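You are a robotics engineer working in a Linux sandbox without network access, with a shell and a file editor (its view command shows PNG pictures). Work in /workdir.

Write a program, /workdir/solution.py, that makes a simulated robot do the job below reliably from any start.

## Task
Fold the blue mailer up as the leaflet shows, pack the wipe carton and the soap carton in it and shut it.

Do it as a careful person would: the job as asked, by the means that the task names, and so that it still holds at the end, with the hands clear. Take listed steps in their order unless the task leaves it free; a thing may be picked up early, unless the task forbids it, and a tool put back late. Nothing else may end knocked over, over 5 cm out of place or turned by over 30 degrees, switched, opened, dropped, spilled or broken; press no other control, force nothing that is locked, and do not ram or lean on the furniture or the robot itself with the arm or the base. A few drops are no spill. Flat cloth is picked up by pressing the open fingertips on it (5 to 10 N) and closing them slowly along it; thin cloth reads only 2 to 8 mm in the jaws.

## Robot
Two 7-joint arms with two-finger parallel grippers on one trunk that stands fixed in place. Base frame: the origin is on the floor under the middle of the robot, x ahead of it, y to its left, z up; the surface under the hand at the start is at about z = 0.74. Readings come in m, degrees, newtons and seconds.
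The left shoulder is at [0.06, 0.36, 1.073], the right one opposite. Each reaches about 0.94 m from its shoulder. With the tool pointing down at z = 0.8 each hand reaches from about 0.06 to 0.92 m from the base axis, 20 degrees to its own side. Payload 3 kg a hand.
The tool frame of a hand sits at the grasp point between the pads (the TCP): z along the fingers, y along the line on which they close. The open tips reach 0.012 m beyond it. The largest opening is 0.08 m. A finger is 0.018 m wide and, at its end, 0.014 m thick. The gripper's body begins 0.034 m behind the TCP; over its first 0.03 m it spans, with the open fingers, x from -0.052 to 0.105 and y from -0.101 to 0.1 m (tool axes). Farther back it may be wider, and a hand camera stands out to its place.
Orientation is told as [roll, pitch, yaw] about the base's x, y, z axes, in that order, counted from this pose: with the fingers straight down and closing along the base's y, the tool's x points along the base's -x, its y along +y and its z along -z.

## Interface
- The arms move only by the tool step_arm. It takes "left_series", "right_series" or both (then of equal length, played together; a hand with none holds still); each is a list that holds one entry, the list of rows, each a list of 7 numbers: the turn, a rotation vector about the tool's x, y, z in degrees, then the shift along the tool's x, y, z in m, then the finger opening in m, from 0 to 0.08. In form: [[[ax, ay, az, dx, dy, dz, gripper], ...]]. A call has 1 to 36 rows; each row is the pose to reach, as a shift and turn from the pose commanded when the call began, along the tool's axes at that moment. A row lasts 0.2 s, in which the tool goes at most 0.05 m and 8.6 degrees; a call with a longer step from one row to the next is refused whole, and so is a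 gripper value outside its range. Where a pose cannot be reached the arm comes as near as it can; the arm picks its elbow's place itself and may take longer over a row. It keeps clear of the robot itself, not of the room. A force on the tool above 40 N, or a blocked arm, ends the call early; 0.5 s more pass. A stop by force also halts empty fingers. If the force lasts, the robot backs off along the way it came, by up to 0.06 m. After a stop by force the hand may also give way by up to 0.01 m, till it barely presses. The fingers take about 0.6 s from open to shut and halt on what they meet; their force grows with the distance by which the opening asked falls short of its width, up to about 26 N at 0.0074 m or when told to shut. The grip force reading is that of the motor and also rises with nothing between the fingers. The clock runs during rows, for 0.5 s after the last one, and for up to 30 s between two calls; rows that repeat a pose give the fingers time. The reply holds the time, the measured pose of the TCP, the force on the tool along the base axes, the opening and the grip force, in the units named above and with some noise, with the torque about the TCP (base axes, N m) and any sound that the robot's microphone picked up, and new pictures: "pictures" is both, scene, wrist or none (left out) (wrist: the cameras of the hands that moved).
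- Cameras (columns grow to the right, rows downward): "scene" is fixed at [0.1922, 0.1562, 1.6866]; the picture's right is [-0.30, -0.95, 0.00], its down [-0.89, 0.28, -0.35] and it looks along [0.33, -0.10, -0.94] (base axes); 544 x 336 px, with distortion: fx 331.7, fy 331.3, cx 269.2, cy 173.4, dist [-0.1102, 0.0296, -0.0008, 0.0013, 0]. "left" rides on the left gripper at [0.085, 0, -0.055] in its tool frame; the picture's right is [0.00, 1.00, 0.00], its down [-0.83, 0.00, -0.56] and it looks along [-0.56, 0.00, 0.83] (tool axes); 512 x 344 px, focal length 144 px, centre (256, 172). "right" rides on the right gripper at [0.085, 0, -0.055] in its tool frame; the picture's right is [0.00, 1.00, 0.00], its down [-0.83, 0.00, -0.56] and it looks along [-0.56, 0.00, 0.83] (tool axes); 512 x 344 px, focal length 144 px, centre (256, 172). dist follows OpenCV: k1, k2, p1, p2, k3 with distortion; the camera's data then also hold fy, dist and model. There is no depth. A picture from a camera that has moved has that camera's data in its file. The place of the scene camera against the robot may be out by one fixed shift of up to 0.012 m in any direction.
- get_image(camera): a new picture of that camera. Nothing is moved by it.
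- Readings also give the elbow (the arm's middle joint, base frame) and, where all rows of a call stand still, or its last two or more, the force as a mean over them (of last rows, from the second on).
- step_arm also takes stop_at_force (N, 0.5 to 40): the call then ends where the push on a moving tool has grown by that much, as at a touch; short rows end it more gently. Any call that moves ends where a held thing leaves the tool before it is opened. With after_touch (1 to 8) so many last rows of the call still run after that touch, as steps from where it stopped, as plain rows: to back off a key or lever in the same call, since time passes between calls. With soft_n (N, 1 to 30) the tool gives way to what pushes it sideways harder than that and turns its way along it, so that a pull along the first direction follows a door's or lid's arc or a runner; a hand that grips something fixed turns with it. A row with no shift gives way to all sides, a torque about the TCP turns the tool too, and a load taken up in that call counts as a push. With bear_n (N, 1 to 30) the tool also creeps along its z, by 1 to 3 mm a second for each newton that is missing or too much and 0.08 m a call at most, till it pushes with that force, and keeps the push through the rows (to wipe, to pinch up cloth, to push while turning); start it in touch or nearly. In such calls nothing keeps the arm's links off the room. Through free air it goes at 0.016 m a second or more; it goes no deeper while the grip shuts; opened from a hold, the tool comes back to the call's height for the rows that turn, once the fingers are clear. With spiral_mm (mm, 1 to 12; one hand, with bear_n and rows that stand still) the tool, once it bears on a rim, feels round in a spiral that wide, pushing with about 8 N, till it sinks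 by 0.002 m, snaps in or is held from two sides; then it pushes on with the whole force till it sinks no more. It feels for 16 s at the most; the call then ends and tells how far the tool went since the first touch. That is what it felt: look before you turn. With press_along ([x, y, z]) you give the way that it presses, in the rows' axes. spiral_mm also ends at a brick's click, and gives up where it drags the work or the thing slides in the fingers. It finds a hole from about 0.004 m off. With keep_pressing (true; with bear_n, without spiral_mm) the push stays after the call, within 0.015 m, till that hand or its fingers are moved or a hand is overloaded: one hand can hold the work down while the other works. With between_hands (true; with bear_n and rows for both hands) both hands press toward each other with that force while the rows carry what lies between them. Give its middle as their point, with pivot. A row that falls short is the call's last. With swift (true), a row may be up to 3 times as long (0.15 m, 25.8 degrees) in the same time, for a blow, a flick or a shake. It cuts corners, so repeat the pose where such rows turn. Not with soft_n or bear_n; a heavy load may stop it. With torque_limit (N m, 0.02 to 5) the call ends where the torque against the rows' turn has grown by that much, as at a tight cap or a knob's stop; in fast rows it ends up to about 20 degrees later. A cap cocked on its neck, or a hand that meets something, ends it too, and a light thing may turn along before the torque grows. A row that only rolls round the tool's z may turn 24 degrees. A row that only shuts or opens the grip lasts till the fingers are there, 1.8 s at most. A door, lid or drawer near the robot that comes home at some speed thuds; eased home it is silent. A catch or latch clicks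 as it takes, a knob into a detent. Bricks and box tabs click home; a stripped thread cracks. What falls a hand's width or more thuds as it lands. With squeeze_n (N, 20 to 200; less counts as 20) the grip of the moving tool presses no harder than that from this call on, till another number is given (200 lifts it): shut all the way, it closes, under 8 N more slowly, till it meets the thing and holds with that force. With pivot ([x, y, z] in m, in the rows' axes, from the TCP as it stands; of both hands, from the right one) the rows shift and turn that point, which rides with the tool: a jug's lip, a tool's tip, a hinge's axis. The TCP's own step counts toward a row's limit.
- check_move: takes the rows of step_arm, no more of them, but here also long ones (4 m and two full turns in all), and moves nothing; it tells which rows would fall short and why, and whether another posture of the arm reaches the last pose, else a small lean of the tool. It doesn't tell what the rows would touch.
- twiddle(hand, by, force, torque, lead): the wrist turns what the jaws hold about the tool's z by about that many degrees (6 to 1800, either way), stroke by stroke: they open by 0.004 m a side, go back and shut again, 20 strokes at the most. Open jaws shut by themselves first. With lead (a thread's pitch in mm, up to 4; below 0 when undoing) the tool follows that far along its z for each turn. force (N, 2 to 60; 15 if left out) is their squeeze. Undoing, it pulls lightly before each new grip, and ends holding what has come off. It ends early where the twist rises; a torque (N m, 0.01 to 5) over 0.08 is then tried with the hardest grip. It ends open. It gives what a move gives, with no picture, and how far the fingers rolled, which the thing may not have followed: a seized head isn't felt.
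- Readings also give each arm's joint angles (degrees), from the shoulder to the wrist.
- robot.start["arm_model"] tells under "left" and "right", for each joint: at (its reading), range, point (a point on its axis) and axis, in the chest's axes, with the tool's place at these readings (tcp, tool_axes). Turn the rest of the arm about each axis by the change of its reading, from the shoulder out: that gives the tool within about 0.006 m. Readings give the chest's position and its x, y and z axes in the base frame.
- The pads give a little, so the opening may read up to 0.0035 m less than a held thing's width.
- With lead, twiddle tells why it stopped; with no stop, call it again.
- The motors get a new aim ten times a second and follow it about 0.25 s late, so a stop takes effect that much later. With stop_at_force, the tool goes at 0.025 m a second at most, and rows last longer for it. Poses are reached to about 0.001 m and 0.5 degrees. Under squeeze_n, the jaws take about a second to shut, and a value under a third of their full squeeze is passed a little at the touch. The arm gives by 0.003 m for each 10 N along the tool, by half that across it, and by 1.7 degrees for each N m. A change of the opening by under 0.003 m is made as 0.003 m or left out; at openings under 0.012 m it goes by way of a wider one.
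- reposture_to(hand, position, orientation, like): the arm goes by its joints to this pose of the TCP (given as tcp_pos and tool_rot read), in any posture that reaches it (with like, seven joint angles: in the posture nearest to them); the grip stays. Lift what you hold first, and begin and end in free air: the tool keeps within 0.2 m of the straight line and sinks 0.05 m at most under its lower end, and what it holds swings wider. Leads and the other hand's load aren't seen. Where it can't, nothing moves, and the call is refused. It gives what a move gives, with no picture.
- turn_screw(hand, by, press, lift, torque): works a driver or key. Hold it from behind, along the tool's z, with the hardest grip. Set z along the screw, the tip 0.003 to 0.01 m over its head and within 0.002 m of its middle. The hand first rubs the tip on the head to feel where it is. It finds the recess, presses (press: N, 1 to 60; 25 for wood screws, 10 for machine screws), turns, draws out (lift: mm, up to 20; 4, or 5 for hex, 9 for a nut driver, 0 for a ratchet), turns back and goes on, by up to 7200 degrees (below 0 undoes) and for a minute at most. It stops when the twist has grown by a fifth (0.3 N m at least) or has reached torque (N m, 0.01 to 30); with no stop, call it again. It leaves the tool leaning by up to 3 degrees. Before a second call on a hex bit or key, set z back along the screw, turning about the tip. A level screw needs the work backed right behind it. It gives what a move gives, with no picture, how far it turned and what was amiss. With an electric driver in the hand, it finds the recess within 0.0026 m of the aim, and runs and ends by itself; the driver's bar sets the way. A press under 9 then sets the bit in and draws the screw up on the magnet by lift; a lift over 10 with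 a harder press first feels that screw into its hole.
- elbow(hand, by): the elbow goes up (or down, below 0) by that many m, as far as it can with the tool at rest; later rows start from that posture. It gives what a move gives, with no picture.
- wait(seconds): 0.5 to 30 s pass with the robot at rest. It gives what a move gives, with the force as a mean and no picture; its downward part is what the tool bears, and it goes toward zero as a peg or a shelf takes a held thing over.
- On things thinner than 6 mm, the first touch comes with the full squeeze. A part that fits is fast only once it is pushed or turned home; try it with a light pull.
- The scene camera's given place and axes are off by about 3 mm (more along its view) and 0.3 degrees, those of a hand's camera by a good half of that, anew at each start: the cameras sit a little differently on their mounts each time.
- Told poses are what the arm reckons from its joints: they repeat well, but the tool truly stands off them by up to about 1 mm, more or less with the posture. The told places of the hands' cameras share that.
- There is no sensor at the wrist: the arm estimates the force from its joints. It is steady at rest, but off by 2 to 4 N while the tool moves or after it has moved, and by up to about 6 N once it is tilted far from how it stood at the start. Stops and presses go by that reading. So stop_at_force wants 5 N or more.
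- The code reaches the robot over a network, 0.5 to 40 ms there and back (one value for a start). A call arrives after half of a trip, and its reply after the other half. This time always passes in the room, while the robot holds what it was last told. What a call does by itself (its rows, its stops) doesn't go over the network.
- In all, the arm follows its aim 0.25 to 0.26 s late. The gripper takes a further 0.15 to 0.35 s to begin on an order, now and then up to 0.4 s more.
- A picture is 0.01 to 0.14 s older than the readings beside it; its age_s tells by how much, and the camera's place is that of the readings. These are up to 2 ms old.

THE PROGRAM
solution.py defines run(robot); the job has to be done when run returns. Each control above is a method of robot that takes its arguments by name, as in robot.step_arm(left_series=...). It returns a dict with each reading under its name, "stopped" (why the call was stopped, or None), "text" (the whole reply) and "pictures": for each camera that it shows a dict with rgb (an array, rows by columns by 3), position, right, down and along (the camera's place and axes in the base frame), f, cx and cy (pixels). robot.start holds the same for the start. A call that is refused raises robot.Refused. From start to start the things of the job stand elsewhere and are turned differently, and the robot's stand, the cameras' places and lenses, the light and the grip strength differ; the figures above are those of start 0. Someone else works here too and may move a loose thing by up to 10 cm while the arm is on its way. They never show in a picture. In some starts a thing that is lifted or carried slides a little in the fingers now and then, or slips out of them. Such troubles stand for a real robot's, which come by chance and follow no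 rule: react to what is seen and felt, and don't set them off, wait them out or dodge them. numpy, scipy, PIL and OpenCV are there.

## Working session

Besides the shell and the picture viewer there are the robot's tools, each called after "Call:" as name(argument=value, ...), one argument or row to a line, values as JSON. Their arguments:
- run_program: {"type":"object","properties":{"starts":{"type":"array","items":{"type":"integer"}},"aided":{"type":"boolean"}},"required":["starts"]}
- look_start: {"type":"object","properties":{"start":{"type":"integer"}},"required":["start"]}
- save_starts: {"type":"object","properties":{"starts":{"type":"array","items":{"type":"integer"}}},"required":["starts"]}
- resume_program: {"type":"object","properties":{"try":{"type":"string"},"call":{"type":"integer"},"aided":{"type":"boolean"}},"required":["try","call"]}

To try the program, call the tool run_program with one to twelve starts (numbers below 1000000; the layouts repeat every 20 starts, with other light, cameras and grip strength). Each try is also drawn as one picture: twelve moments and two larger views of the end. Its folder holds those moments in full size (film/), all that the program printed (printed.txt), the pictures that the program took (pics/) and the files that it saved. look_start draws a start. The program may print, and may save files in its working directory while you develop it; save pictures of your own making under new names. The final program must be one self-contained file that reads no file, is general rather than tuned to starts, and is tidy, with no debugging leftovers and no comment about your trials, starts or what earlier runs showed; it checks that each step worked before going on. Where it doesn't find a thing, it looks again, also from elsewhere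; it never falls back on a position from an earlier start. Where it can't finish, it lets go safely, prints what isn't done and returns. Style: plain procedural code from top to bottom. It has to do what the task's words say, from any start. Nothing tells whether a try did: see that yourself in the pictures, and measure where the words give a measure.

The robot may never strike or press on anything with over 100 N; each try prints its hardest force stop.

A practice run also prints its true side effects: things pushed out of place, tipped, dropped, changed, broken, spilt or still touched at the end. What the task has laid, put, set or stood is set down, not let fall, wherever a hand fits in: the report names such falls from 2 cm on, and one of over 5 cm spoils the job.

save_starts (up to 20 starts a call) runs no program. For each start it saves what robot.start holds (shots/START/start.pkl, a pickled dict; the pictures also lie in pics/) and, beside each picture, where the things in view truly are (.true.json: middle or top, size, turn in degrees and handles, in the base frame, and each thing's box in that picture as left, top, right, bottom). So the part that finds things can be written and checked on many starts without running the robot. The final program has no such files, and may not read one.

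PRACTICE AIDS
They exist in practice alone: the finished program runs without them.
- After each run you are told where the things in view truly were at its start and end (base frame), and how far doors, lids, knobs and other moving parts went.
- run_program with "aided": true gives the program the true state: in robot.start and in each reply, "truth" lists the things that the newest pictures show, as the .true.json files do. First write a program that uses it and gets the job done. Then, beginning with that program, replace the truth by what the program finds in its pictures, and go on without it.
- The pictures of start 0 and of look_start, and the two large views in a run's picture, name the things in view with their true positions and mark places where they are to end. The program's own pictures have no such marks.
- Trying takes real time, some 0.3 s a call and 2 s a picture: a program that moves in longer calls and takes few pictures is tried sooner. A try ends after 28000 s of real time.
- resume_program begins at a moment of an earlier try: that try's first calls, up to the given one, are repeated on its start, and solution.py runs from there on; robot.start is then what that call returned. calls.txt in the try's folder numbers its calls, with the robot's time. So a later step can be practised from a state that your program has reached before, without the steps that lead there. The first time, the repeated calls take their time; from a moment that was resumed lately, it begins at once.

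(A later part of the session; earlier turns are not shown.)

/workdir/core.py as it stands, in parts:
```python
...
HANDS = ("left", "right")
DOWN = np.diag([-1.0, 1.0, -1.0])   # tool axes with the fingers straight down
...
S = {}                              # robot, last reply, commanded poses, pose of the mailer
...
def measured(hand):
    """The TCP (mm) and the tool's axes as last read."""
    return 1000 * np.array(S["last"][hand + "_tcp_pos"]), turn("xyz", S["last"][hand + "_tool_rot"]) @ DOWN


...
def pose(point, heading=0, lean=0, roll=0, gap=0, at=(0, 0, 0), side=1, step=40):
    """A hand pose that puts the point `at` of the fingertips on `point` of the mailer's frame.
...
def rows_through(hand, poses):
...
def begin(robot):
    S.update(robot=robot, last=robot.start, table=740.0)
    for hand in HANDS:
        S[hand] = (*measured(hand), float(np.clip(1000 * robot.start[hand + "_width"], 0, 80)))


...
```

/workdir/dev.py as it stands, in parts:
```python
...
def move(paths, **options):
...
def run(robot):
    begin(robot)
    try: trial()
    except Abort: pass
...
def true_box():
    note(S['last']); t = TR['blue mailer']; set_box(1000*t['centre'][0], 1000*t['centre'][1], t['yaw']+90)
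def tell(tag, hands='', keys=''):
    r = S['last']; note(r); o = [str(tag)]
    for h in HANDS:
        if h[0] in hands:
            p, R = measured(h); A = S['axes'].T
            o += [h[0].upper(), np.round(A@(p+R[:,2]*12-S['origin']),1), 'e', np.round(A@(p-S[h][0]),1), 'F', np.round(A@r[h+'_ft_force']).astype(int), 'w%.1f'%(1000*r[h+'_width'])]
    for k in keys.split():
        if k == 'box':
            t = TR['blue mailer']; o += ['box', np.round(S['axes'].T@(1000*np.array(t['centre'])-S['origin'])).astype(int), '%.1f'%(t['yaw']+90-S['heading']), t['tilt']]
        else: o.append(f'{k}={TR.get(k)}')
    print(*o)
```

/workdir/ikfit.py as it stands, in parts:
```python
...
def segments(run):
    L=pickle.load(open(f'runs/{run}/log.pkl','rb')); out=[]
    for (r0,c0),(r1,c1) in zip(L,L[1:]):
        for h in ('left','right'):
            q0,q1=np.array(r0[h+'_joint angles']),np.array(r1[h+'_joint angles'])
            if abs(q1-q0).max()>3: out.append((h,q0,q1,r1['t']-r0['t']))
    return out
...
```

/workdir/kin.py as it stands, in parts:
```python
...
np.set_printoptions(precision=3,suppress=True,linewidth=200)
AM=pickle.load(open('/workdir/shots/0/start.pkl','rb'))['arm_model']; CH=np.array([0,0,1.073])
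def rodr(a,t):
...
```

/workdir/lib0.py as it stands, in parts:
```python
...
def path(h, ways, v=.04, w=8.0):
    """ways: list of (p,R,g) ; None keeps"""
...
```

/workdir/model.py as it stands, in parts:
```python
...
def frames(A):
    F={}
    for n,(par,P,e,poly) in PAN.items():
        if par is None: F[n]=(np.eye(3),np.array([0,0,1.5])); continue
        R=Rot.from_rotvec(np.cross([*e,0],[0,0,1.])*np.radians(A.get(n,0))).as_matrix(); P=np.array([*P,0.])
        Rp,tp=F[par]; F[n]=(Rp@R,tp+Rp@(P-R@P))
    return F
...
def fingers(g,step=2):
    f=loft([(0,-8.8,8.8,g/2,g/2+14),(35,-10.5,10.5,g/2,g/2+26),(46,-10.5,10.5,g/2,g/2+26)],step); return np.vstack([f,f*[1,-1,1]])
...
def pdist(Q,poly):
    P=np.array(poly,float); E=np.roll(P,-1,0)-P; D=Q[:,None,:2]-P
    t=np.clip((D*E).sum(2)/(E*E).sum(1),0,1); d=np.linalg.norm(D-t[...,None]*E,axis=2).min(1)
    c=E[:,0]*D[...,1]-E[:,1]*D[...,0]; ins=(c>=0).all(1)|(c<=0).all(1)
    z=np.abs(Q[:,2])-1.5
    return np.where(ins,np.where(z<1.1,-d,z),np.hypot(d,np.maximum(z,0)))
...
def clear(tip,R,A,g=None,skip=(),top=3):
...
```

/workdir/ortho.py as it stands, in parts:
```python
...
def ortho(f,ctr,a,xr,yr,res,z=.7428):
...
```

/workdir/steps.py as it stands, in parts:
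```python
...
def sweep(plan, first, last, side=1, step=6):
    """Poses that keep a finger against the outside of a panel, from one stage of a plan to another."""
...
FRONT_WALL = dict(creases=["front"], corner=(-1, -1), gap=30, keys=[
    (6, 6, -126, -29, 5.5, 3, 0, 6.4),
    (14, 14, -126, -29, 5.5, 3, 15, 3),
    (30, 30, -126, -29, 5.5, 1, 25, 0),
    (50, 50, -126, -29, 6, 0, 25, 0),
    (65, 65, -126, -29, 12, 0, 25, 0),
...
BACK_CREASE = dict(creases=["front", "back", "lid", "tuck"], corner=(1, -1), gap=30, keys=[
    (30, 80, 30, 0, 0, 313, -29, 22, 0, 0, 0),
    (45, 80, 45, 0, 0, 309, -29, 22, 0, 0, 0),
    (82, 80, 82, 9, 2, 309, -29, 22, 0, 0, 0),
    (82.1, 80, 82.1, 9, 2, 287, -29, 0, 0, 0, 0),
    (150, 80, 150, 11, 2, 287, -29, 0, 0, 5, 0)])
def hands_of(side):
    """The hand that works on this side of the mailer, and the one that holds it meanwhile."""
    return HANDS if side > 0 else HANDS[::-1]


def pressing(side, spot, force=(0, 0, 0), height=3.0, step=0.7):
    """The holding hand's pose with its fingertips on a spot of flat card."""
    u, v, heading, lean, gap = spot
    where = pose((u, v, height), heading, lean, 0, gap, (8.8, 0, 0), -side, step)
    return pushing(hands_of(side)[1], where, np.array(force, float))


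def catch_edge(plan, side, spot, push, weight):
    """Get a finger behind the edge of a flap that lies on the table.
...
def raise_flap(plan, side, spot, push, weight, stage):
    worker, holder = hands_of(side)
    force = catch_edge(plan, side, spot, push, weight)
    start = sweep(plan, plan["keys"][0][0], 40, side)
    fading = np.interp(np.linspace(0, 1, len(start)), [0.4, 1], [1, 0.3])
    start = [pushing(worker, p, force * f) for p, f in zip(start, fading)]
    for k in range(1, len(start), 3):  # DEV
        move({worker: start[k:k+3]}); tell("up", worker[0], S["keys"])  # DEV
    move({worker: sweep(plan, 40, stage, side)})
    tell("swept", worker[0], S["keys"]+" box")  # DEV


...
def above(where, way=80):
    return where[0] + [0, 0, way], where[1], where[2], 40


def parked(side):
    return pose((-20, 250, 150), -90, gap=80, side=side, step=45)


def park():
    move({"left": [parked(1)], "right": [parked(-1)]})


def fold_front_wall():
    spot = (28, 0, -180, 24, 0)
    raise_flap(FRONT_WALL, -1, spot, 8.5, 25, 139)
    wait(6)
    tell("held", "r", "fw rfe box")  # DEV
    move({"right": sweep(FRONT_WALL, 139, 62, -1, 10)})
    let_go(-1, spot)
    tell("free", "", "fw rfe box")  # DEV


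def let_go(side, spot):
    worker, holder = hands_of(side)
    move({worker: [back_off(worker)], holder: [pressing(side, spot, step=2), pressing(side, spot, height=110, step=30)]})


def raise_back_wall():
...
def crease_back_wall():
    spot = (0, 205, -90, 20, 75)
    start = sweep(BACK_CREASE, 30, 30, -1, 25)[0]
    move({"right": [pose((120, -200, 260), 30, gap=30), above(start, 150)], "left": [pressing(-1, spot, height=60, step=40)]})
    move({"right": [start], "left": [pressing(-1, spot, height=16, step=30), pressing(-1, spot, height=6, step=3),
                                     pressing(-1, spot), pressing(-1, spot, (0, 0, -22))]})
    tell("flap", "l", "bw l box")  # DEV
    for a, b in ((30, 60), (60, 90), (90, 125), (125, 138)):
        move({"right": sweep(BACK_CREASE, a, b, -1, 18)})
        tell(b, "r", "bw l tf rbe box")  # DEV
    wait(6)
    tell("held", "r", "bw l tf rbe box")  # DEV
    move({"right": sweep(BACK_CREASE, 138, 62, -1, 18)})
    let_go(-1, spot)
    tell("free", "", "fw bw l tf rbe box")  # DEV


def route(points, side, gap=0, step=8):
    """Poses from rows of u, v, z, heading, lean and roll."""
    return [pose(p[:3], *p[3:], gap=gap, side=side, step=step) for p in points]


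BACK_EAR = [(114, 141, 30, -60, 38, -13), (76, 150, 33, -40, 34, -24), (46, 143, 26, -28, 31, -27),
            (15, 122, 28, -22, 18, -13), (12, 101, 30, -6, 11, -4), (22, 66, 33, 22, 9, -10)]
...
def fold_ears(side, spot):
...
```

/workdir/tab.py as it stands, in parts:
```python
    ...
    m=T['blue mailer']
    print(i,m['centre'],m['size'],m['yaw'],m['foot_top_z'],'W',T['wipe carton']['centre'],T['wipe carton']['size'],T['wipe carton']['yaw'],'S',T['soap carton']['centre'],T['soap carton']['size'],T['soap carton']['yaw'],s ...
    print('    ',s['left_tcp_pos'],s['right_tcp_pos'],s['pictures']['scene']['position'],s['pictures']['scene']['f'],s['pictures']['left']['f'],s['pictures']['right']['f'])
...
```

```bash
cd /workdir && cat > sim.py <<'EOF'
"""Offline stand-in robot: min-norm IK, used to check postures and clearances on all layouts."""
import numpy as np, pickle, kin, model as M
from scipy.spatial.transform import Rotation as Rot
from scipy.spatial import cKDTree
LAY=pickle.load(open('/workdir/layouts.pkl','rb')); DOWN=np.diag([-1.,1,-1])
RANGE=np.array(kin.AM['left']['range'])
def solve(h,q,pt,Rt,it=3):
    for _ in range(it):
        p,R,P,A=kin.fk(h,q); J=kin.jac(P,A,p)
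        e=np.r_[pt-p,Rot.from_matrix(Rt@R.T).as_rotvec()]; W=np.ones(7)
        for _ in range(2):
            d=np.degrees(W*(J.T@np.linalg.solve((J*W)@J.T+1e-5*np.eye(6),e))); d*=min(1,15/max(abs(d).max(),1e-9))
            bad=(q+d<RANGE[:,0])|(q+d>RANGE[:,1])
            if not bad.any(): break
            W[bad]=0
        q=np.clip(q+d,*RANGE.T)
        if abs(d).max()<0.3: break
    p,R=kin.fk(h,q)[:2]
    return q,max(1000*np.linalg.norm(pt-p),np.degrees(Rot.from_matrix(Rt@R.T).magnitude()))
def links(h,q):
    """spheres (centre mm, radius) on the forearm and wrist"""
    p,R,P,A=kin.fk(h,q); P=P*1000; w=P[4]; z=R[:,2]
    f=A[4]*np.sign(A[4]@(w-P[3])); o=1000*p-z*((1000*p-w)@z); x=(o-w)/np.linalg.norm(o-w); y=np.cross(z,x)*PLATE
    s=[(w+y*k,49) for k in (-15,15,50,82)]+[(o+z*k,45) for k in (-42,-10,25,60,90)]+[((o+w)/2,46)]
    s+=[(w-f*k+y*(88-0.2*k),38) for k in (45,90,135)]+[(w-f*k,57) for k in (190,230,270,320)]+[(P[3],75),(P[2],65),((P[2]+P[1])/2,65)]
    return np.array([c for c,_ in s]),np.array([r for _,r in s],float)
PLATE=-1
HAND=np.vstack([M.PARTS[k][::4] for k in ('body','block','cam')])
class Fake:
    class Refused(Exception): pass
    def __init__(s,n):
        st=pickle.load(open(f'/workdir/shots/{n}/start.pkl','rb')); s.start=st; s.T=LAY[n]; s.tag=''; s.A={}; s.trace=[]
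        s.q={h:np.array(st[h+'_joint angles']) for h in ('left','right')}; s.c={h:kin.fk(h,s.q[h])[:2] for h in s.q}; s.g={h:.08 for h in s.q}; s.t=0
    def reply(s):
        r={'stopped':None,'text':'','t':s.t,'chest position':[0,0,1.073],'chest axes':np.eye(3).tolist()}
        for h in s.q:
            r[h+'_tcp_pos']=s.c[h][0]; r[h+'_tool_rot']=Rot.from_matrix(s.c[h][1]@DOWN).as_euler('xyz',degrees=True); r[h+'_joint angles']=s.q[h]; r[h+'_width']=s.g[h]; r[h+'_ft_force']=np.zeros(3)
        return r
    def step_arm(s,**k):
        rows={h:k[h+'_series'][0] for h in s.q if h+'_series' in k}; c0=dict(s.c)
        for i in range(len(next(iter(rows.values())))):
            err=0
            for h in rows:
                r=rows[h][i]; s.c[h]=(c0[h][0]+c0[h][1]@r[3:6],c0[h][1]@Rot.from_rotvec(r[:3],degrees=True).as_matrix()); s.g[h]=r[6]
                if i==0 or r!=rows[h][i-1]: s.q[h],e=solve(h,s.q[h],*s.c[h]); err=max(err,e)
            s.t+=.2
            if not s.trace or max(abs(s.q[h]-s.trace[-1][1][h]).max() for h in s.q)>1.5 or s.trace[-1][0]!=s.tag: s.trace.append((s.tag,dict(s.q),dict(s.g),s.A,err))
        s.t+=.5
        return s.reply()
    def reposture_to(s,hand,position,orientation,like=None):
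        s.c[hand]=(np.array(position),Rot.from_euler('xyz',orientation,degrees=True).as_matrix()@DOWN)
        s.q[hand],e=solve(hand,np.array(like,float),*s.c[hand],40); assert e<2
        return s.reply()
    def wait(s,seconds): s.t+=seconds; return s.reply()
    def get_image(s,camera): return {}
    def report(s,origin,axes):
        out={}
        tuck=max((origin+axes@[309,v,0])[0] for v in (-80,80))
        for tag,q,g,A,err in s.trace:
            o=out.setdefault(tag,{})
            def low(k,v): o[k]=min(o.get(k,999),v)
            low('reach',-err); B={}
            for h in q:
                low('q6'+h[0],q[h][5]); low('lim',np.minimum(q[h]-RANGE[:,0],RANGE[:,1]-q[h]).min())
                c,r=links(h,q[h]); p,R=kin.fk(h,q[h])[:2]; tip=1000*p+12*R[:,2]; H=HAND@R.T+tip; B[h]=(c,r,H)
                cb=(c-origin)@axes
                for AA in (A if isinstance(A,list) else [A]):
                  for n,(Rp,t) in M.frames(AA).items():
                    if n in('l','tf','llw','rlw','liw','riw'): low('card',(M.pdist((cb-t)@Rp,M.PAN[n][3])-r).min())
                low('table',(c[:,2]-r).min()-740)
                al=np.vstack([c,H]); ra=np.r_[r,np.zeros(len(H))]
                d=np.maximum((tuck+10-al[:,0])*.9+(al[:,2]-740)*.43,al[:,2]-1005); low('leaf',(d-ra).min())
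                if 'yellow t-shirt' in s.T: low('shirt',(np.linalg.norm(al-[*(1000*np.array(s.T['yellow t-shirt']['centre'][:2])),740],axis=1)-ra-110).min())
                HF=np.vstack([H,M.fingers(1000*g[h],6)@R.T+tip])
                for k in('wipe','soap'):
                    t=s.T[k+' carton']; Q=abs((HF-1000*np.array(t['centre']))@Rot.from_euler('z',t['yaw'],degrees=True).as_matrix())-500*np.array(t['size'])
                    low(k,(np.linalg.norm(np.maximum(Q,0),axis=1)+np.minimum(Q.max(1),0)).min())
            (c1,r1,H1),(c2,r2,H2)=B.values()
            a1,a2=np.vstack([c1,H1[::3]]),np.vstack([c2,H2[::3]]); z=np.zeros(len(H1[::3]))
            low('arms',(np.linalg.norm(a1[:,None]-a2,axis=2)-np.r_[r1,z][:,None]-np.r_[r2,z]).min())
        return out
def survey(script,layouts=range(20),pre=''):
    res={}
    for n in layouts:
        g={}; exec(open('/workdir/core.py').read()+open('/workdir/steps.py').read()+pre,g); f=Fake(n)
        g['tell']=lambda *a,**k:None
        def stage(tag,A): f.tag,f.A=tag,A
        g['stage']=stage; g['begin'](f); g['S']['keys']=''
        for h in f.q: g['S'][h]=(1000*f.c[h][0],f.c[h][1],80)
        b=f.T['blue mailer']
        def reset(): g['S']['table']=740; g['set_box'](1000*b['centre'][0],1000*b['centre'][1],b['yaw']+90)
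        g['reset']=reset; reset(); g['T']=f.T
        exec(script,g); reset()
        for tag,o in f.report(g['S']['origin'],g['S']['axes']).items():
            for k,v in o.items(): res.setdefault(tag,{}).setdefault(k,[]).append((v,n))
    for tag,o in res.items(): print('%-6s'%tag,' '.join('%s %d(%d)'%(k,*min(v)) for k,v in o.items() if min(v)[0]<(-1 if k=='reach' else 60)))
    print('time',round(f.t))
EOF
python3 - <<'EOF'
import sys; sys.path.insert(0,'/workdir')
import sim,kin,numpy as np,cv2,pickle,json,ortho,inspect
print(inspect.getsource(ortho.proj))
ims=[]
for n in (2,7):
    st=pickle.load(open(f'/workdir/shots/{n}/start.pkl','rb')); c=st['pictures']['scene']; im=cv2.resize(c['rgb'][...,::-1].copy(),None,fx=1.5,fy=1.5)
    for h in('left','right'):
        C,r=sim.links(h,st[h+'_joint angles'])
        for p,rr in zip(C,r):
            d=p/1000-c['position']; X=np.array([d@c['right'],d@c['down'],d@c['along']])
            if X[2]<.2: continue
            uv=cv2.projectPoints(X[None],np.zeros(3),np.zeros(3),np.array([[c['f'],0,c['cx']],[0,c['fy'],c['cy']],[0,0,1]]),np.array(c['dist'],float))[0].ravel()
            cv2.circle(im,tuple(int(x) for x in 1.5*uv),int(1.5*c['f']*rr/1000/X[2]),(0,0,255),1)
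    ims.append(im)
cv2.imwrite('/workdir/v/a.png',np.hstack([cv2.resize(i,(800,500)) for i in ims]))
EOF
```

```text
def proj(c,P):
    d=P-np.array(c['position']); z=d@np.array(c['along']); x=d@np.array(c['right'])/z; y=d@np.array(c['down'])/z
    if 'dist' in c:
        k1,k2,p1,p2,k3=c['dist']; r=x*x+y*y; s=1+k1*r+k2*r*r+k3*r**3
        x,y=x*s+2*p1*x*y+p2*(r+2*x*x),y*s+p1*(r+2*y*y)+2*p2*x*y
    return np.stack([c['f']*x+c['cx'],c.get('fy',c['f'])*y+c['cy']],-1),z
```

View /workdir/v/a.png

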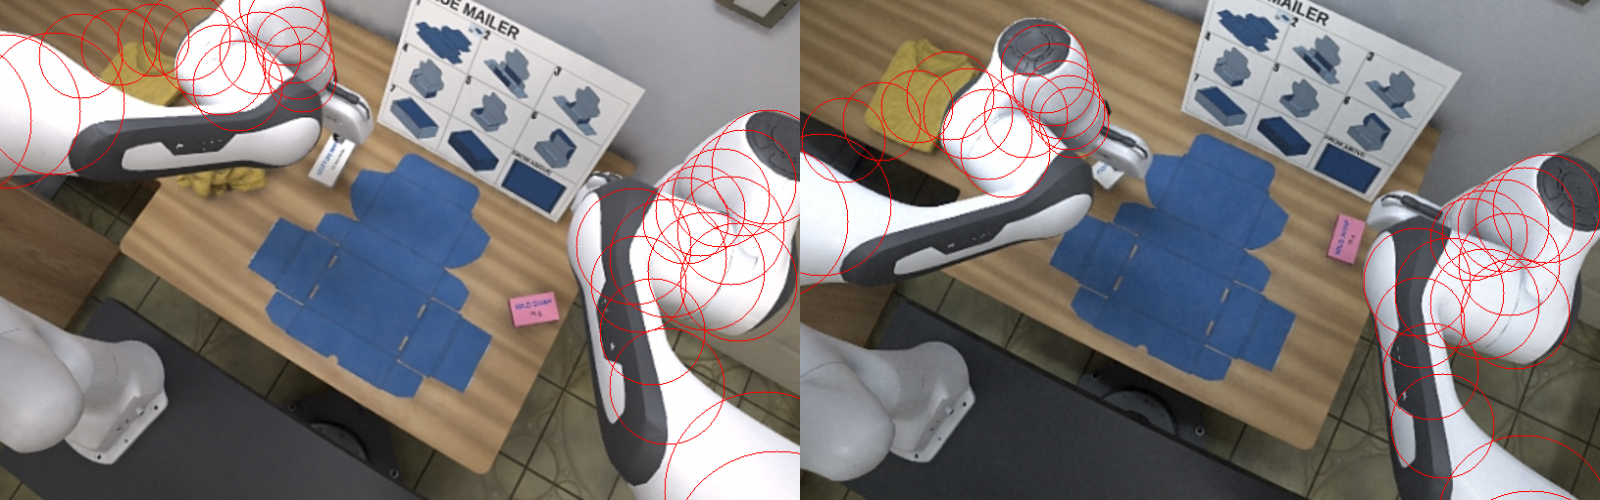

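```bash
cd /workdir && sed -i 's/y=np.cross(z,x)\*PLATE/y=np.cross(z,x)*(1 if h=="left" else -1)/' sim.py && python3 - <<'EOF'
s=open('steps.py').read()
old=s[s.index("def parked(side)"):s.index("def fold_front_wall")]
new='''def parked(side):
    """The pose beside the mailer from which a hand's camera sees it, kept clear of the shoulder."""
    place, *rest = pose((0, 250, 160), -90, gap=80, side=side, step=45)
    place[0] = max(place[0], 400)
    return place, *rest


def park():
    move({"left": [parked(1)], "right": [parked(-1)]})
    for hand in HANDS:
        place, axes, _ = S[hand]
        S["last"] = S["robot"].reposture_to(hand=hand, position=(place / 1000).tolist(), like=ELBOW_OUT,
                                            orientation=Rot.from_matrix(axes @ DOWN).as_euler("xyz", degrees=True).tolist())


ELBOW_OUT = [-60, 25, 80, 155, -30, 35, -55]


'''
open('steps.py','w').write(s.replace(old,new))
EOF
cat > sv.py <<'EOF'
import sim,sys
script='''
stage('park',{}); park()
stage('A',{}); fold_front_wall(); reset()
stage('A>',{}); park()
stage('B1',[dict(bw=44)]); raise_back_wall(); reset()
stage('B1>',dict(bw=44)); park()
stage('B2',dict(bw=44)); crease_back_wall(); reset()
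stage('B2>',dict(bw=77)); park()
stage('CL',[dict(bw=77),dict(bw=89)]); fold_ears(1,(0,180,-90,20,75))
stage('CL>',dict(bw=77)); park()
stage('CR',[dict(bw=77),dict(bw=89)]); fold_ears(-1,(0,150,-90,20,75))
'''
for a in sys.argv[1:]:
    print(a); sim.survey(script,(1,2,3,8,12,15,6),pre='\nELBOW_OUT='+a)
EOF
(time python3 sv.py "[-20,10,40,155,-10,30,-65]") >o1.txt 2>&1 & python3 sv.py "[-60,25,80,155,-30,35,-55]" "[-65,45,85,155,-55,50,-40]" > o2.txt 2>&1; wait; cat o1.txt o2.txt
```

```text
[-20,10,40,155,-10,30,-65]
park   q6l 32(3) lim 10(3) q6r 32(8)
A      reach -4(1) q6l 29(1) lim 0(15) q6r -15(1) arms -17(12)
A>     reach -140(1) q6l 29(1) lim 0(1) q6r -26(1) arms 5(1)
B1     q6l 2(12) lim 7(12) card -27(12) leaf 30(1) soap -4(8) q6r -19(12) arms 54(2)
B1>    q6l 20(6) lim 13(3) q6r 16(12)
B2     reach -295(15) q6l -24(1) lim 0(6) card 27(15) leaf 46(2) shirt -24(12) wipe 17(6) q6r 22(1) arms 9(12)
B2>    reach -323(15) q6l 21(1) lim 10(2) card 55(12) q6r 33(1)
CL     reach -65(6) q6l -32(6) lim 0(1) card -76(1) leaf 4(12) shirt -40(12) wipe -2(12) soap 43(2) q6r -25(12) arms 52(8)
CL>    reach -304(8) q6l -33(8) lim 0(1) card 58(6) q6r -25(12)
CR     reach -78(12) q6l -14(1) lim 0(1) card -65(12) shirt 0(12) wipe 26(15) soap 0(2) q6r -32(1) arms 13(2)
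time 209

real	0m22.997s
user	0m21.338s
sys	0m1.609s
[-60,25,80,155,-30,35,-55]
park   q6l 32(3) lim 10(3) q6r 32(8)
A      q6l 29(1) lim 0(15) q6r -26(1) arms -22(12)
A>     q6l 29(1) lim 1(3) q6r -6(1)
B1     reach -44(12) q6l 8(12) lim 0(8) card -27(12) leaf 30(1) soap -4(8) q6r -30(12) arms 15(3)
B1>    reach -138(12) q6l 20(6) lim 2(12) q6r -30(12)
B2     reach -264(15) q6l -16(1) lim 3(15) card 26(15) leaf 46(2) shirt -24(12) wipe 17(6) q6r 24(1) arms -17(15)
B2>    reach -315(15) q6l 15(1) lim 3(15) card 55(12) leaf 58(15) q6r 34(6)
CL     reach -78(2) q6l -32(3) lim 0(3) card 8(1) leaf 4(12) shirt -40(12) wipe -2(12) soap 43(2) q6r -32(8)
CL>    reach -62(8) q6l 15(1) lim 0(8) q6r -28(8)
CR     reach -138(12) q6l -14(1) lim 0(1) card -46(6) shirt 0(12) wipe 26(15) soap 0(2) q6r -33(8)
time 209
[-65,45,85,155,-55,50,-40]
park   q6l 32(3) lim 10(3) q6r 32(8)
A      reach -22(1) q6l 43(1) lim 0(12) q6r -32(1) arms -18(12)
A>     reach -53(1) q6l 42(1) lim 2(3) q6r -5(1)
B1     reach -44(12) q6l 19(2) lim 0(12) card -27(12) leaf 30(1) soap -4(8) q6r -30(12)
B1>    reach -138(12) q6l 23(2) lim 2(12) q6r -30(12)
B2     reach -264(15) q6l 0(1) lim 0(6) card 23(15) leaf 46(2) shirt -24(12) wipe 17(6) q6r 25(1) arms -24(15)
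B2>    reach -316(15) q6l 23(1) lim 3(15) card 55(12) q6r 35(12)
CL     reach -86(2) q6l -32(1) lim 0(8) card 8(1) leaf 4(12) shirt -40(12) wipe -2(6) soap 43(2) q6r -14(8)
CL>    reach -47(8) q6l 16(1) lim 0(8) q6r -28(8)
CR     reach -144(12) q6l 1(1) lim 0(1) card -46(6) shirt 0(12) wipe 26(15) soap 0(2) q6r -33(8)
time 209
```

```bash
cd /workdir && cat > opt3.py <<'EOF'
import numpy as np, model as M, sys
from scipy.optimize import minimize
def place(A,name,u,v,R,g):
    Rp,t=M.frames(A)[name]; n=-Rp[:,2]
    F=M.fingers(g,2); F=(F[F[:,1]>0]-[0,g/2,0])@R.T
    anchor=Rp@[u,v,-1.5]+t
    Q=(F+anchor-t)@Rp
    P=np.array(M.PAN[name][3],float); E=np.roll(P,-1,0)-P; D=Q[:,None,:2]-P
    c=E[:,0]*D[...,1]-E[:,1]*D[...,0]; ins=(c>=0).all(1)|(c<=0).all(1)
    if not ins.any(): return None,None
    k=np.argmin((F@n)[ins]); off=-(F@n)[ins][k]
    return anchor+off*n-R[:,1]*g/2, Q[ins][k][:2]
def run(name,keys,g):
  sg=1 if name=='lbe' else -1
  for phi,ws,x0 in keys:
    def ev(x,show=False):
        hd,ln,ro,d,r=x; R=M.hR(hd,ln,ro); o=[]
        for w in ws:
            A={'fw':80,'bw':77,name:phi}; A['bw' if sg>0 else 'fw']=w
            tip,c=place(A,name,sg*(64+d),100+r,R,g)
            if tip is None: return 99
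            o+=M.clear(tip,R,A,g,skip=(name,),top=2)
        o.sort()
        if show: print(phi,np.round(x),o[:3],'contact',np.round([abs(c[0])-64,c[1]-100]),'tip',np.round(tip),flush=True)
        return -min(o[0][0],9)+(0.1 if phi>100 else .03)*(abs(c[0])-64)+0.001*(hd-x0[0])**2+0.004*(ln*ln+ro*ro)+0.5*max(0,c[1]-153)+0.1*max(0,143-c[1])+max(0,r-52)
    x0=np.array(x0,float)
    r=minimize(ev,x0,method='Nelder-Mead',options=dict(maxfev=200,initial_simplex=np.vstack([x0,x0+np.diag([8,6,-6,5,4])])))
    ev(np.round(r.x),True)
run('lbe',[(-12,(74,80),(-55,10,0,20,50)),(15,(77,90),(-50,10,0,20,50)),(45,(77,90),(-30,5,0,24,48)),(80,(76,88),(-5,0,0,26,48)),(110,(74,86),(10,0,-5,26,48)),(145,(72,82),(35,0,-8,26,48))],int(sys.argv[1]))
EOF
python3 opt3.py 80 > o1.txt 2>&1 & python3 opt3.py 56 > o2.txt 2>&1; wait; cat o1.txt o2.txt
```

```text
-12 [-50.  15.  -0.  28.  41.] [(-22.1, 'block', 'llw'), (-21.8, 'wrist', 'llw'), (-17.1, 'block', 'llw')] contact [49. 50.] tip [ 64. 111.  24.]
15 [-75.  20.  -7.  23.  52.] [(8.5, 'wrist', 'llw'), (12.9, 'body', 'llw'), (16.9, 'body', 'llw')] contact [21. 58.] tip [ 13. 142.  29.]
45 [-45.  11.  -1.  27.  52.] [(9.9, 'body', 'fw'), (9.9, 'body', 'llw'), (16.9, 'body', 'fw')] contact [29. 43.] tip [ -0. 110.  29.]
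80 [-12.   3.  -0.  18.  52.] [(8.3, 'body', 'lbe'), (8.4, 'block', 'l'), (14.2, 'body', 'lbe')] contact [52. 44.] tip [ 5. 72. 21.]
110 [-8.  5. -6. 17. 51.] [(8.8, 'block', 'l'), (9.5, 'body', 'lbe'), (15.3, 'body', 'lbe')] contact [18. 43.] tip [10. 48. 26.]
145 [39.  1. -5. 26. 52.] [(-60.4, 'body', 'l'), (-57.4, 'block', 'l'), (-57.3, 'body', 'l')] contact [27. 44.] tip [60. 29. 35.]
-12 [-50.  12.  -3.  22.  44.] [(-22.2, 'wrist', 'llw'), (-22.1, 'body', 'llw'), (-17.3, 'block', 'llw')] contact [48. 54.] tip [ 73. 122.  20.]
15 [-42.  10.  -1.  20.  50.] [(-22.2, 'wrist', 'llw'), (-21.6, 'block', 'llw'), (-15.0, 'block', 'llw')] contact [31. 60.] tip [ 40. 129.  22.]
45 [-45.  10.  -0.  31.  52.] [(8.3, 'body', 'llw'), (12.2, 'body', 'fw'), (19.3, 'body', 'fw')] contact [51. 46.] tip [  8. 118.  33.]
80 [-10.   7.  -2.  20.  52.] [(9.1, 'block', 'l'), (9.1, 'block', 'llw'), (17.7, 'body', 'lbe')] contact [21. 43.] tip [ 9. 83. 24.]
110 [ 11.  12. -11.  28.  52.] [(9.0, 'cam', 'fw'), (9.5, 'block', 'l'), (16.5, 'cam', 'fw')] contact [30. 44.] tip [20. 58. 38.]
145 [38. -1. -6. 25. 51.] [(-60.5, 'body', 'l'), (-59.5, 'body', 'l'), (-43.2, 'block', 'l')] contact [26. 43.] tip [52. 39. 34.]
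```

```bash
cd /workdir && sed -i '$d' opt3.py && cat >> opt3.py <<'EOF'
run('lbe',[(-10,(74,80),(-80,25,-7,20,50)),(15,(77,90),(-75,22,-7,20,50)),(45,(77,90),(-55,12,0,24,48)),(80,(76,88),(-25,5,0,26,48)),(110,(74,86),(-10,5,-5,26,48)),(145,(72,82),(-5,6,0,26,48))],int(sys.argv[1]))
EOF
sed -i 's/F=(F\[F\[:,1\]>0\]-\[0,g\/2,0\])@R.T/F=(F[F[:,1]>0]-[0,g\/2+7,0])@R.T/; s/return anchor+off\*n-R\[:,1\]\*g\/2/return anchor+off*n-R[:,1]*(g\/2+7)/' opt3.py
python3 opt3.py 80 > o1.txt 2>&1 & python3 opt3.py 60 > o2.txt 2>&1; wait; cat o1.txt o2.txt
```

```text
-10 [-83.  24.  -4.  22.  50.] [(10.1, 'wrist', 'llw'), (13.1, 'block', 'llw'), (14.2, 'body', 'llw')] contact [45. 59.] tip [ 43. 142.  22.]
15 [-75.  20.  -7.  20.  52.] [(8.8, 'wrist', 'llw'), (13.6, 'body', 'llw'), (15.4, 'fing', 'low')] contact [22. 48.] tip [ 13. 142.  27.]
45 [-49.  12.  -2.  25.  52.] [(9.5, 'body', 'fw'), (9.8, 'body', 'llw'), (15.7, 'body', 'fw')] contact [27. 44.] tip [ -2. 113.  28.]
80 [-24.   2.  -2.  18.  52.] [(8.6, 'body', 'lbe'), (11.5, 'body', 'llw'), (14.0, 'body', 'lbe')] contact [19. 45.] tip [-4. 76. 23.]
110 [-4.  4.  0. 15. 52.] [(8.8, 'body', 'lbe'), (8.8, 'cam', 'fw'), (14.7, 'body', 'lbe')] contact [16. 47.] tip [ 9. 46. 20.]
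145 [-11.   9.  -6.  20.  50.] [(8.6, 'cam', 'fw'), (9.3, 'block', 'l'), (15.8, 'cam', 'fw')] contact [23. 53.] tip [19. 20. 32.]
-10 [-102.   23.    6.   41.   52.] [(9.5, 'body', 'llw'), (10.7, 'body', 'llw'), (17.3, 'wrist', 'llw')] contact [52. 47.] tip [ 55. 155.  35.]
15 [-89.  21.  -2.  14.  52.] [(9.1, 'fing', 'low'), (9.2, 'fing', 'low'), (9.8, 'wrist', 'llw')] contact [17. 46.] tip [ 23. 153.  17.]
45 [-46.  10.  -4.  19.  52.] [(8.0, 'body', 'llw'), (8.9, 'body', 'fw'), (15.3, 'body', 'lbe')] contact [21. 44.] tip [  6. 118.  23.]
80 [-24.   2.  -2.  18.  52.] [(8.6, 'body', 'lbe'), (11.5, 'body', 'llw'), (14.0, 'body', 'lbe')] contact [19. 45.] tip [ 0. 86. 23.]
110 [-5.  4. -5. 14. 52.] [(8.7, 'body', 'lbe'), (8.8, 'cam', 'fw'), (14.5, 'body', 'lbe')] contact [16. 47.] tip [ 9. 56. 22.]
145 [-20.   7.  -2.  19.  48.] [(8.7, 'block', 'l'), (9.4, 'body', 'llw'), (15.4, 'cam', 'fw')] contact [21. 53.] tip [17. 33. 27.]
```

```bash
cd /workdir && cat >> core.py <<'EOF'
def arm(hand, joints):
    """For these joint angles: the TCP, the tool's axes, the Jacobian, and the places of elbow and wrist."""
    model = S["model"][hand]
    axes, shift = np.array(S["last"]["chest axes"]).T, np.array(S["last"]["chest position"])
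    points, ways = [], []
    for point, way, change in zip(np.array(model["point"]), np.array(model["axis"]), np.radians(joints - model["at"])):
        points.append(axes @ point + shift)
        ways.append(axes @ way)
        spin = cv2.Rodrigues(way * change)[0]
        axes, shift = axes @ spin, shift + axes @ (point - spin @ point)
    tcp = axes @ model["tcp"] + shift
    jacobian = np.hstack([np.cross(ways, tcp - points), ways]).T
    bulk = 1000 * np.array([points[3], points[5], points[5] + ways[5] * (-0.08 if hand == "left" else 0.08)])
    return 1000 * tcp, axes @ np.array(model["tool_axes"]).T, jacobian, bulk


def follow(hand, joints, place, axes):
    """The joint angles that the arm takes on as its tool goes to a pose nearby."""
    for _ in range(2):
        tcp, tool, jacobian, _ = arm(hand, joints)
        error = np.r_[(place - tcp) / 1000, cv2.Rodrigues(axes @ tool.T)[0].ravel()]
        joints = joints + np.degrees(jacobian.T @ np.linalg.solve(jacobian @ jacobian.T + 1e-5 * np.eye(6), error))
    return joints


def comfort(hand, joints):
    """About how many degrees a posture is from a joint's limit, from flipping over or from crowding the mailer."""
    low, high = np.array(S["model"][hand]["range"]).T
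    elbow, wrist, forearm = arm(hand, joints)[3]
    outward = elbow[1] if hand == "left" else -elbow[1]
    lid = np.abs((np.array([wrist, forearm]) - S["origin"]) @ S["axes"] - [85, 0, 120]) - [25, 125, 120]
    return min(2 * np.min([joints - low, high - joints]), joints[1] + 10, joints[3] - 30, joints[5] + 13,
               (outward - 150) / 5, (elbow[2] - 1050) / 3, np.linalg.norm(np.maximum(lid, 0), axis=1).min() - 55)


def get_ready(paths):
    """Swing each elbow to the place from which its hand gets through these poses most easily."""
    for hand, poses in paths.items():
        place, axes, _ = S[hand]
        rows = rows_through(hand, [(*p[:3], 60) for p in poses])
        chains = [[np.array(S["last"][hand + "_joint angles"])]]
        for sign in (1, -1):
            chain, way = chains[0], None
            while len(chain) < 9 and comfort(hand, chain[-1]) >= min(5, comfort(hand, chain[0])):
                free = np.linalg.svd(arm(hand, chain[-1])[2])[2][-1]
                way = free * (sign if way is None else np.sign(free @ way))
                chain = chain + [follow(hand, chain[-1] + 20 * way, place, axes)]
                chains.append(chain)
        scores = []
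        for chain in chains:
            joints, comforts = chain[-1], []
            for row in rows[::2] + rows[-1:]:
                joints = follow(hand, joints, *row[:2])
                comforts.append(comfort(hand, joints))
            scores.append(min(comforts) + 0.2 * np.mean(comforts) - 0.2 * len(chain))
        for joints in chains[np.argmax(scores)][:0:-3][::-1]:
            reposture(hand, joints)


def reposture(hand, joints):
    place, axes, _ = S[hand]
    S["last"] = S["robot"].reposture_to(hand=hand, position=(place / 1000).tolist(), like=[float(j) for j in joints],
                                        orientation=Rot.from_matrix(axes @ DOWN).as_euler("xyz", degrees=True).tolist())


EOF
python3 - <<'EOF'
s=open('/workdir/core.py').read()
s=s.replace('S.update(robot=robot, last=robot.start, table=740.0)','S.update(robot=robot, last=robot.start, model=robot.start["arm_model"], table=740.0)')
open('/workdir/core.py','w').write(s)
import pickle
st=pickle.load(open('/workdir/shots/2/start.pkl','rb'))
s=open('/workdir/dev.py').read()
s=s.replace("    begin(robot)\n","    robot.start.setdefault('arm_model', %r)\n    begin(robot)\n"%st['arm_model'])
open('/workdir/dev.py','w').write(s)
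s=open('/workdir/steps.py').read()
old=s[s.index("def park()"):s.index("def fold_front_wall")]
s=s.replace(old,'''def park():
    move({"left": [parked(1)], "right": [parked(-1)]})


def elbows_out():
    for hand in HANDS:
        reposture(hand, [-40, 25, 60, 135, -25, 45, S["last"][hand + "_joint angles"][6] + 15])


''')
s=s.replace('''    force = catch_edge(plan, side, spot, push, weight)
''','''    get_ready({worker: sweep(plan, plan["keys"][0][0], stage, side)[::3], holder: [pressing(side, spot)]})
    force = catch_edge(plan, side, spot, push, weight)
''')
a=s.index("def fold_front_wall"); b=s.index("def let_go")
s=s[:a]+'''def fold_front_wall():
    spot, side = (28, 0, -180, 24, 0), 1 if S["heading"] < 0 else -1
    raise_flap(FRONT_WALL, side, spot, 8.5, 25, 139)
    wait(6)
    move({hands_of(side)[0]: sweep(FRONT_WALL, 139, 62, side, 10)})
    let_go(side, spot)
    tell("free", "", "fw rfe box")  # DEV


'''+s[b:]
s=s.replace('''    spot = (0, 205, -90, 20, 75)
    start = sweep(BACK_CREASE, 30, 30, -1, 25)[0]
    move({"right": [pose((120, -200, 260), 30, gap=30), above(start, 150)], "left": [pressing(-1, spot, height=60, step=40)]})''','''    spot = (0, 205, -90, 8, 75)
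    start = sweep(BACK_CREASE, 36, 36, -1, 25)[0]
    way_in = [pose((120, -200, 230), 30, gap=30), above(start, 70)]
    get_ready({"right": way_in + sweep(BACK_CREASE, 36, 138, -1)[::3], "left": [pressing(-1, spot)]})
    move({"right": way_in, "left": [pressing(-1, spot, height=60, step=40)]})''').replace("((30, 60), (60, 90)","((36, 60), (60, 90)")
a=s.index("BACK_EAR = ")
s=s[:a]+'''BACK_EAR = [(52, 215, 50, -88, 15, 0), (49, 141, 22, -83, 24, -4), (13, 142, 26, -75, 21, -6), (-2, 113, 28, -49, 12, -2),
            (-4, 76, 24, -24, 3, -2), (7, 46, 24, -8, 5, -2), (18, 21, 30, -11, 8, -5)]
FRONT_EAR = [(-95, 160, 85, 0, 5, -4), (-95, 142, 24, 0, 8, -4), (-62, 147, 24, 0, 8, -6), (-42, 144, 24, 0, 4, -10),
             (-20, 126, 24, 0, 0, -10), (-12, 103, 27, 3, -3, -7), (-26, 71, 21, 10, -10, 0)]


def fold_ears(side, spot):
    worker, holder = hands_of(side)
    k = "lr"[side < 0]  # DEV
    back, front = route(BACK_EAR, side, 80), route(FRONT_EAR, side)
    get_ready({worker: back + front, holder: [pressing(side, spot)]})
    move({worker: route(BACK_EAR[:1], side, 80, 35),
          holder: [pressing(side, spot, height=60, step=40), pressing(side, spot, height=16, step=30)]})
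    move({worker: back[1:2], holder: [pressing(side, spot, height=6, step=3), pressing(side, spot), pressing(side, spot, (0, 0, -22))]})
    for p in back[2:]:
        move({worker: [p]})
        tell("be", k, f"bw {k}be box")  # DEV
    wait(5)
    tell("held", k, f"fw bw {k}be box")  # DEV
    move({worker: route(BACK_EAR[5:3:-1] + [(-8, 90, 30, -20, 3, -2)], side, 80, 12) + route([(-20, 100, 90, -10, 3, -2)], side, 80, 25)
          + route(FRONT_EAR[:2], side, 0, 20)})
    tell("free", "", f"fw bw {k}be {k}fe box")  # DEV
    for p in front[2:]:
        move({worker: [p]})
        tell("fe", k, f"fw {k}fe box")  # DEV
    wait(5)
    tell("held", k, f"fw bw {k}fe {k}be box")  # DEV
    move({worker: route(FRONT_EAR[5:3:-1] + [(-20, 150, 30, 0, 0, -10)], side, step=12)})
    let_go(side, spot)
'''
open('/workdir/steps.py','w').write(s)
EOF
cat > sv.py <<'EOF'
import sim,sys
script='''
elbows_out()
stage('park',{}); park()
stage('A',{}); fold_front_wall(); reset()
stage('A>',{}); park()
stage('B1',{}); raise_back_wall(); reset()
stage('B1>',dict(bw=44)); park()
stage('B2',dict(bw=44)); crease_back_wall(); reset()
stage('B2>',dict(bw=77)); park()
stage('CL',[dict(bw=77),dict(bw=89)]); fold_ears(1,(0,190,-90,8,75))
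stage('CL>',dict(bw=77)); park()
stage('CR',[dict(bw=77),dict(bw=89)]); fold_ears(-1,(0,170,-90,8,75))
'''
sim.survey(script,eval(sys.argv[1]))
EOF
(time python3 sv.py "range(10)") >o1.txt 2>&1 & python3 sv.py "range(10,20)" > o2.txt 2>&1; wait; cat o1.txt o2.txt
```

```text
Traceback (most recent call last):
  File "/workdir/sv.py", line 15, in <module>
    sim.survey(script,eval(sys.argv[1]))
    ~~~~~~~~~~^^^^^^^^^^^^^^^^^^^^^^^^^^
  File "/workdir/sim.py", line 93, in survey
    exec(script,g); reset()
    ~~~~^^^^^^^^^^
  File "<string>", line 8, in <module>
  File "<string>", line 354, in crease_back_wall
  File "<string>", line 152, in get_ready
  File "<string>", line 157, in reposture
  File "/workdir/sim.py", line 52, in reposture_to
    s.q[hand],e=solve(hand,np.array(like,float),*s.c[hand],40); assert e<2
                                                                       ^^^
AssertionError

real	0m1.130s
user	0m1.078s
sys	0m0.038s
Traceback (most recent call last):
  File "/workdir/sv.py", line 15, in <module>
    sim.survey(script,eval(sys.argv[1]))
    ~~~~~~~~~~^^^^^^^^^^^^^^^^^^^^^^^^^^
  File "/workdir/sim.py", line 93, in survey
    exec(script,g); reset()
    ~~~~^^^^^^^^^^
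  File "<string>", line 8, in <module>
  File "<string>", line 354, in crease_back_wall
  File "<string>", line 152, in get_ready
  File "<string>", line 157, in reposture
  File "/workdir/sim.py", line 52, in reposture_to
    s.q[hand],e=solve(hand,np.array(like,float),*s.c[hand],40); assert e<2
                                                                       ^^^
AssertionError
```

```bash
cd /workdir && python3 - <<'EOF'
s=open('core.py').read()
s=s.replace('''            while len(chain) < 9 and comfort(hand, chain[-1]) >= min(5, comfort(hand, chain[0])):
''','''            for _ in range(9):
''').replace('''                chains.append(chain)
''','''                if comfort(hand, chain[-1]) < min(5, comfort(hand, chain[0])):
                    break
                chains.append(chain)
''')
open('core.py','w').write(s)
s=open('sim.py').read()
s=s.replace("; assert e<2","\n        if e>2: print('reposture fails',s.tag,hand,np.round(like))")
open('sim.py','w').write(s)
EOF
(time python3 sv.py "range(10)") >o1.txt 2>&1 & python3 sv.py "range(10,20)" > o2.txt 2>&1; wait; tail -25 o1.txt; tail -20 o2.txt
```

```text
park   q6l 34(9) lim 11(2) q6r 33(4)
A      reach -6(3) q6l -21(5) lim 0(3) q6r -24(1) arms -1(3)
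A>     reach -131(1) q6l -32(6) lim 0(0) q6r -8(1)
B1     reach -165(0) q6l -33(0) lim 0(0) leaf 30(1) soap -4(8) q6r -13(8) arms -42(4)
B1>    reach -110(6) q6l -31(0) lim 0(0) q6r 28(8)
B2     reach -94(6) q6l -31(0) lim 0(0) card 42(5) shirt -10(0) wipe 21(9) q6r 22(1) arms -29(5)
B2>    reach -110(6) q6l -31(0) lim 0(0) q6r 32(7)
CL     reach -124(0) q6l -33(0) lim 0(0) card -19(0) table 48(6) shirt 1(7) wipe 14(5) soap 40(4) q6r 1(7) arms -10(7)
CL>    reach -102(6) q6l -32(6) lim 0(0) shirt 51(0) q6r 25(7)
CR     reach -85(6) q6l -32(6) lim 0(0) card -6(0) shirt 21(0) wipe 29(5) soap 32(4) q6r -32(8) arms 23(2)
time 205

real	0m36.634s
user	0m34.822s
sys	0m1.526s
park   reach -1(17) q6l 33(18) lim 10(16) q6r 33(11)
A      reach -5(16) q6l -32(18) lim 0(10) q6r -16(10) arms 5(14)
A>     reach -126(18) q6l -32(18) lim 0(12) q6r -3(10) arms 5(18) shirt 33(12)
B1     reach -111(12) q6l -32(18) lim 0(12) leaf 30(14) soap 25(15) q6r -30(12) arms -32(10) shirt 42(12)
B1>    reach -138(12) q6l -32(18) lim 0(12) q6r -30(12) shirt 32(12)
B2     reach -294(14) q6l -32(18) lim 0(12) card 37(15) table 52(12) wipe 21(17) q6r -33(12) arms -13(14) shirt -28(12)
B2>    reach -321(15) q6l -32(18) lim 0(12) card 55(12) leaf 49(14) q6r 32(11) shirt 25(12)
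CL     reach -340(15) q6l -33(18) lim 0(12) card -41(18) table 38(12) leaf -53(14) wipe 10(15) soap 26(10) q6r 3(11) arms 37(10) shirt -4(12)
CL>    reach -345(15) q6l -32(12) lim 0(12) card 54(14) leaf -34(15) q6r 26(16) shirt 24(12)
CR     reach -389(14) q6l -32(12) lim 0(12) card -77(12) table 59(12) leaf -60(14) wipe 20(14) soap 21(10) q6r -32(16) arms 29(18) shirt -2(12)
time 205
```

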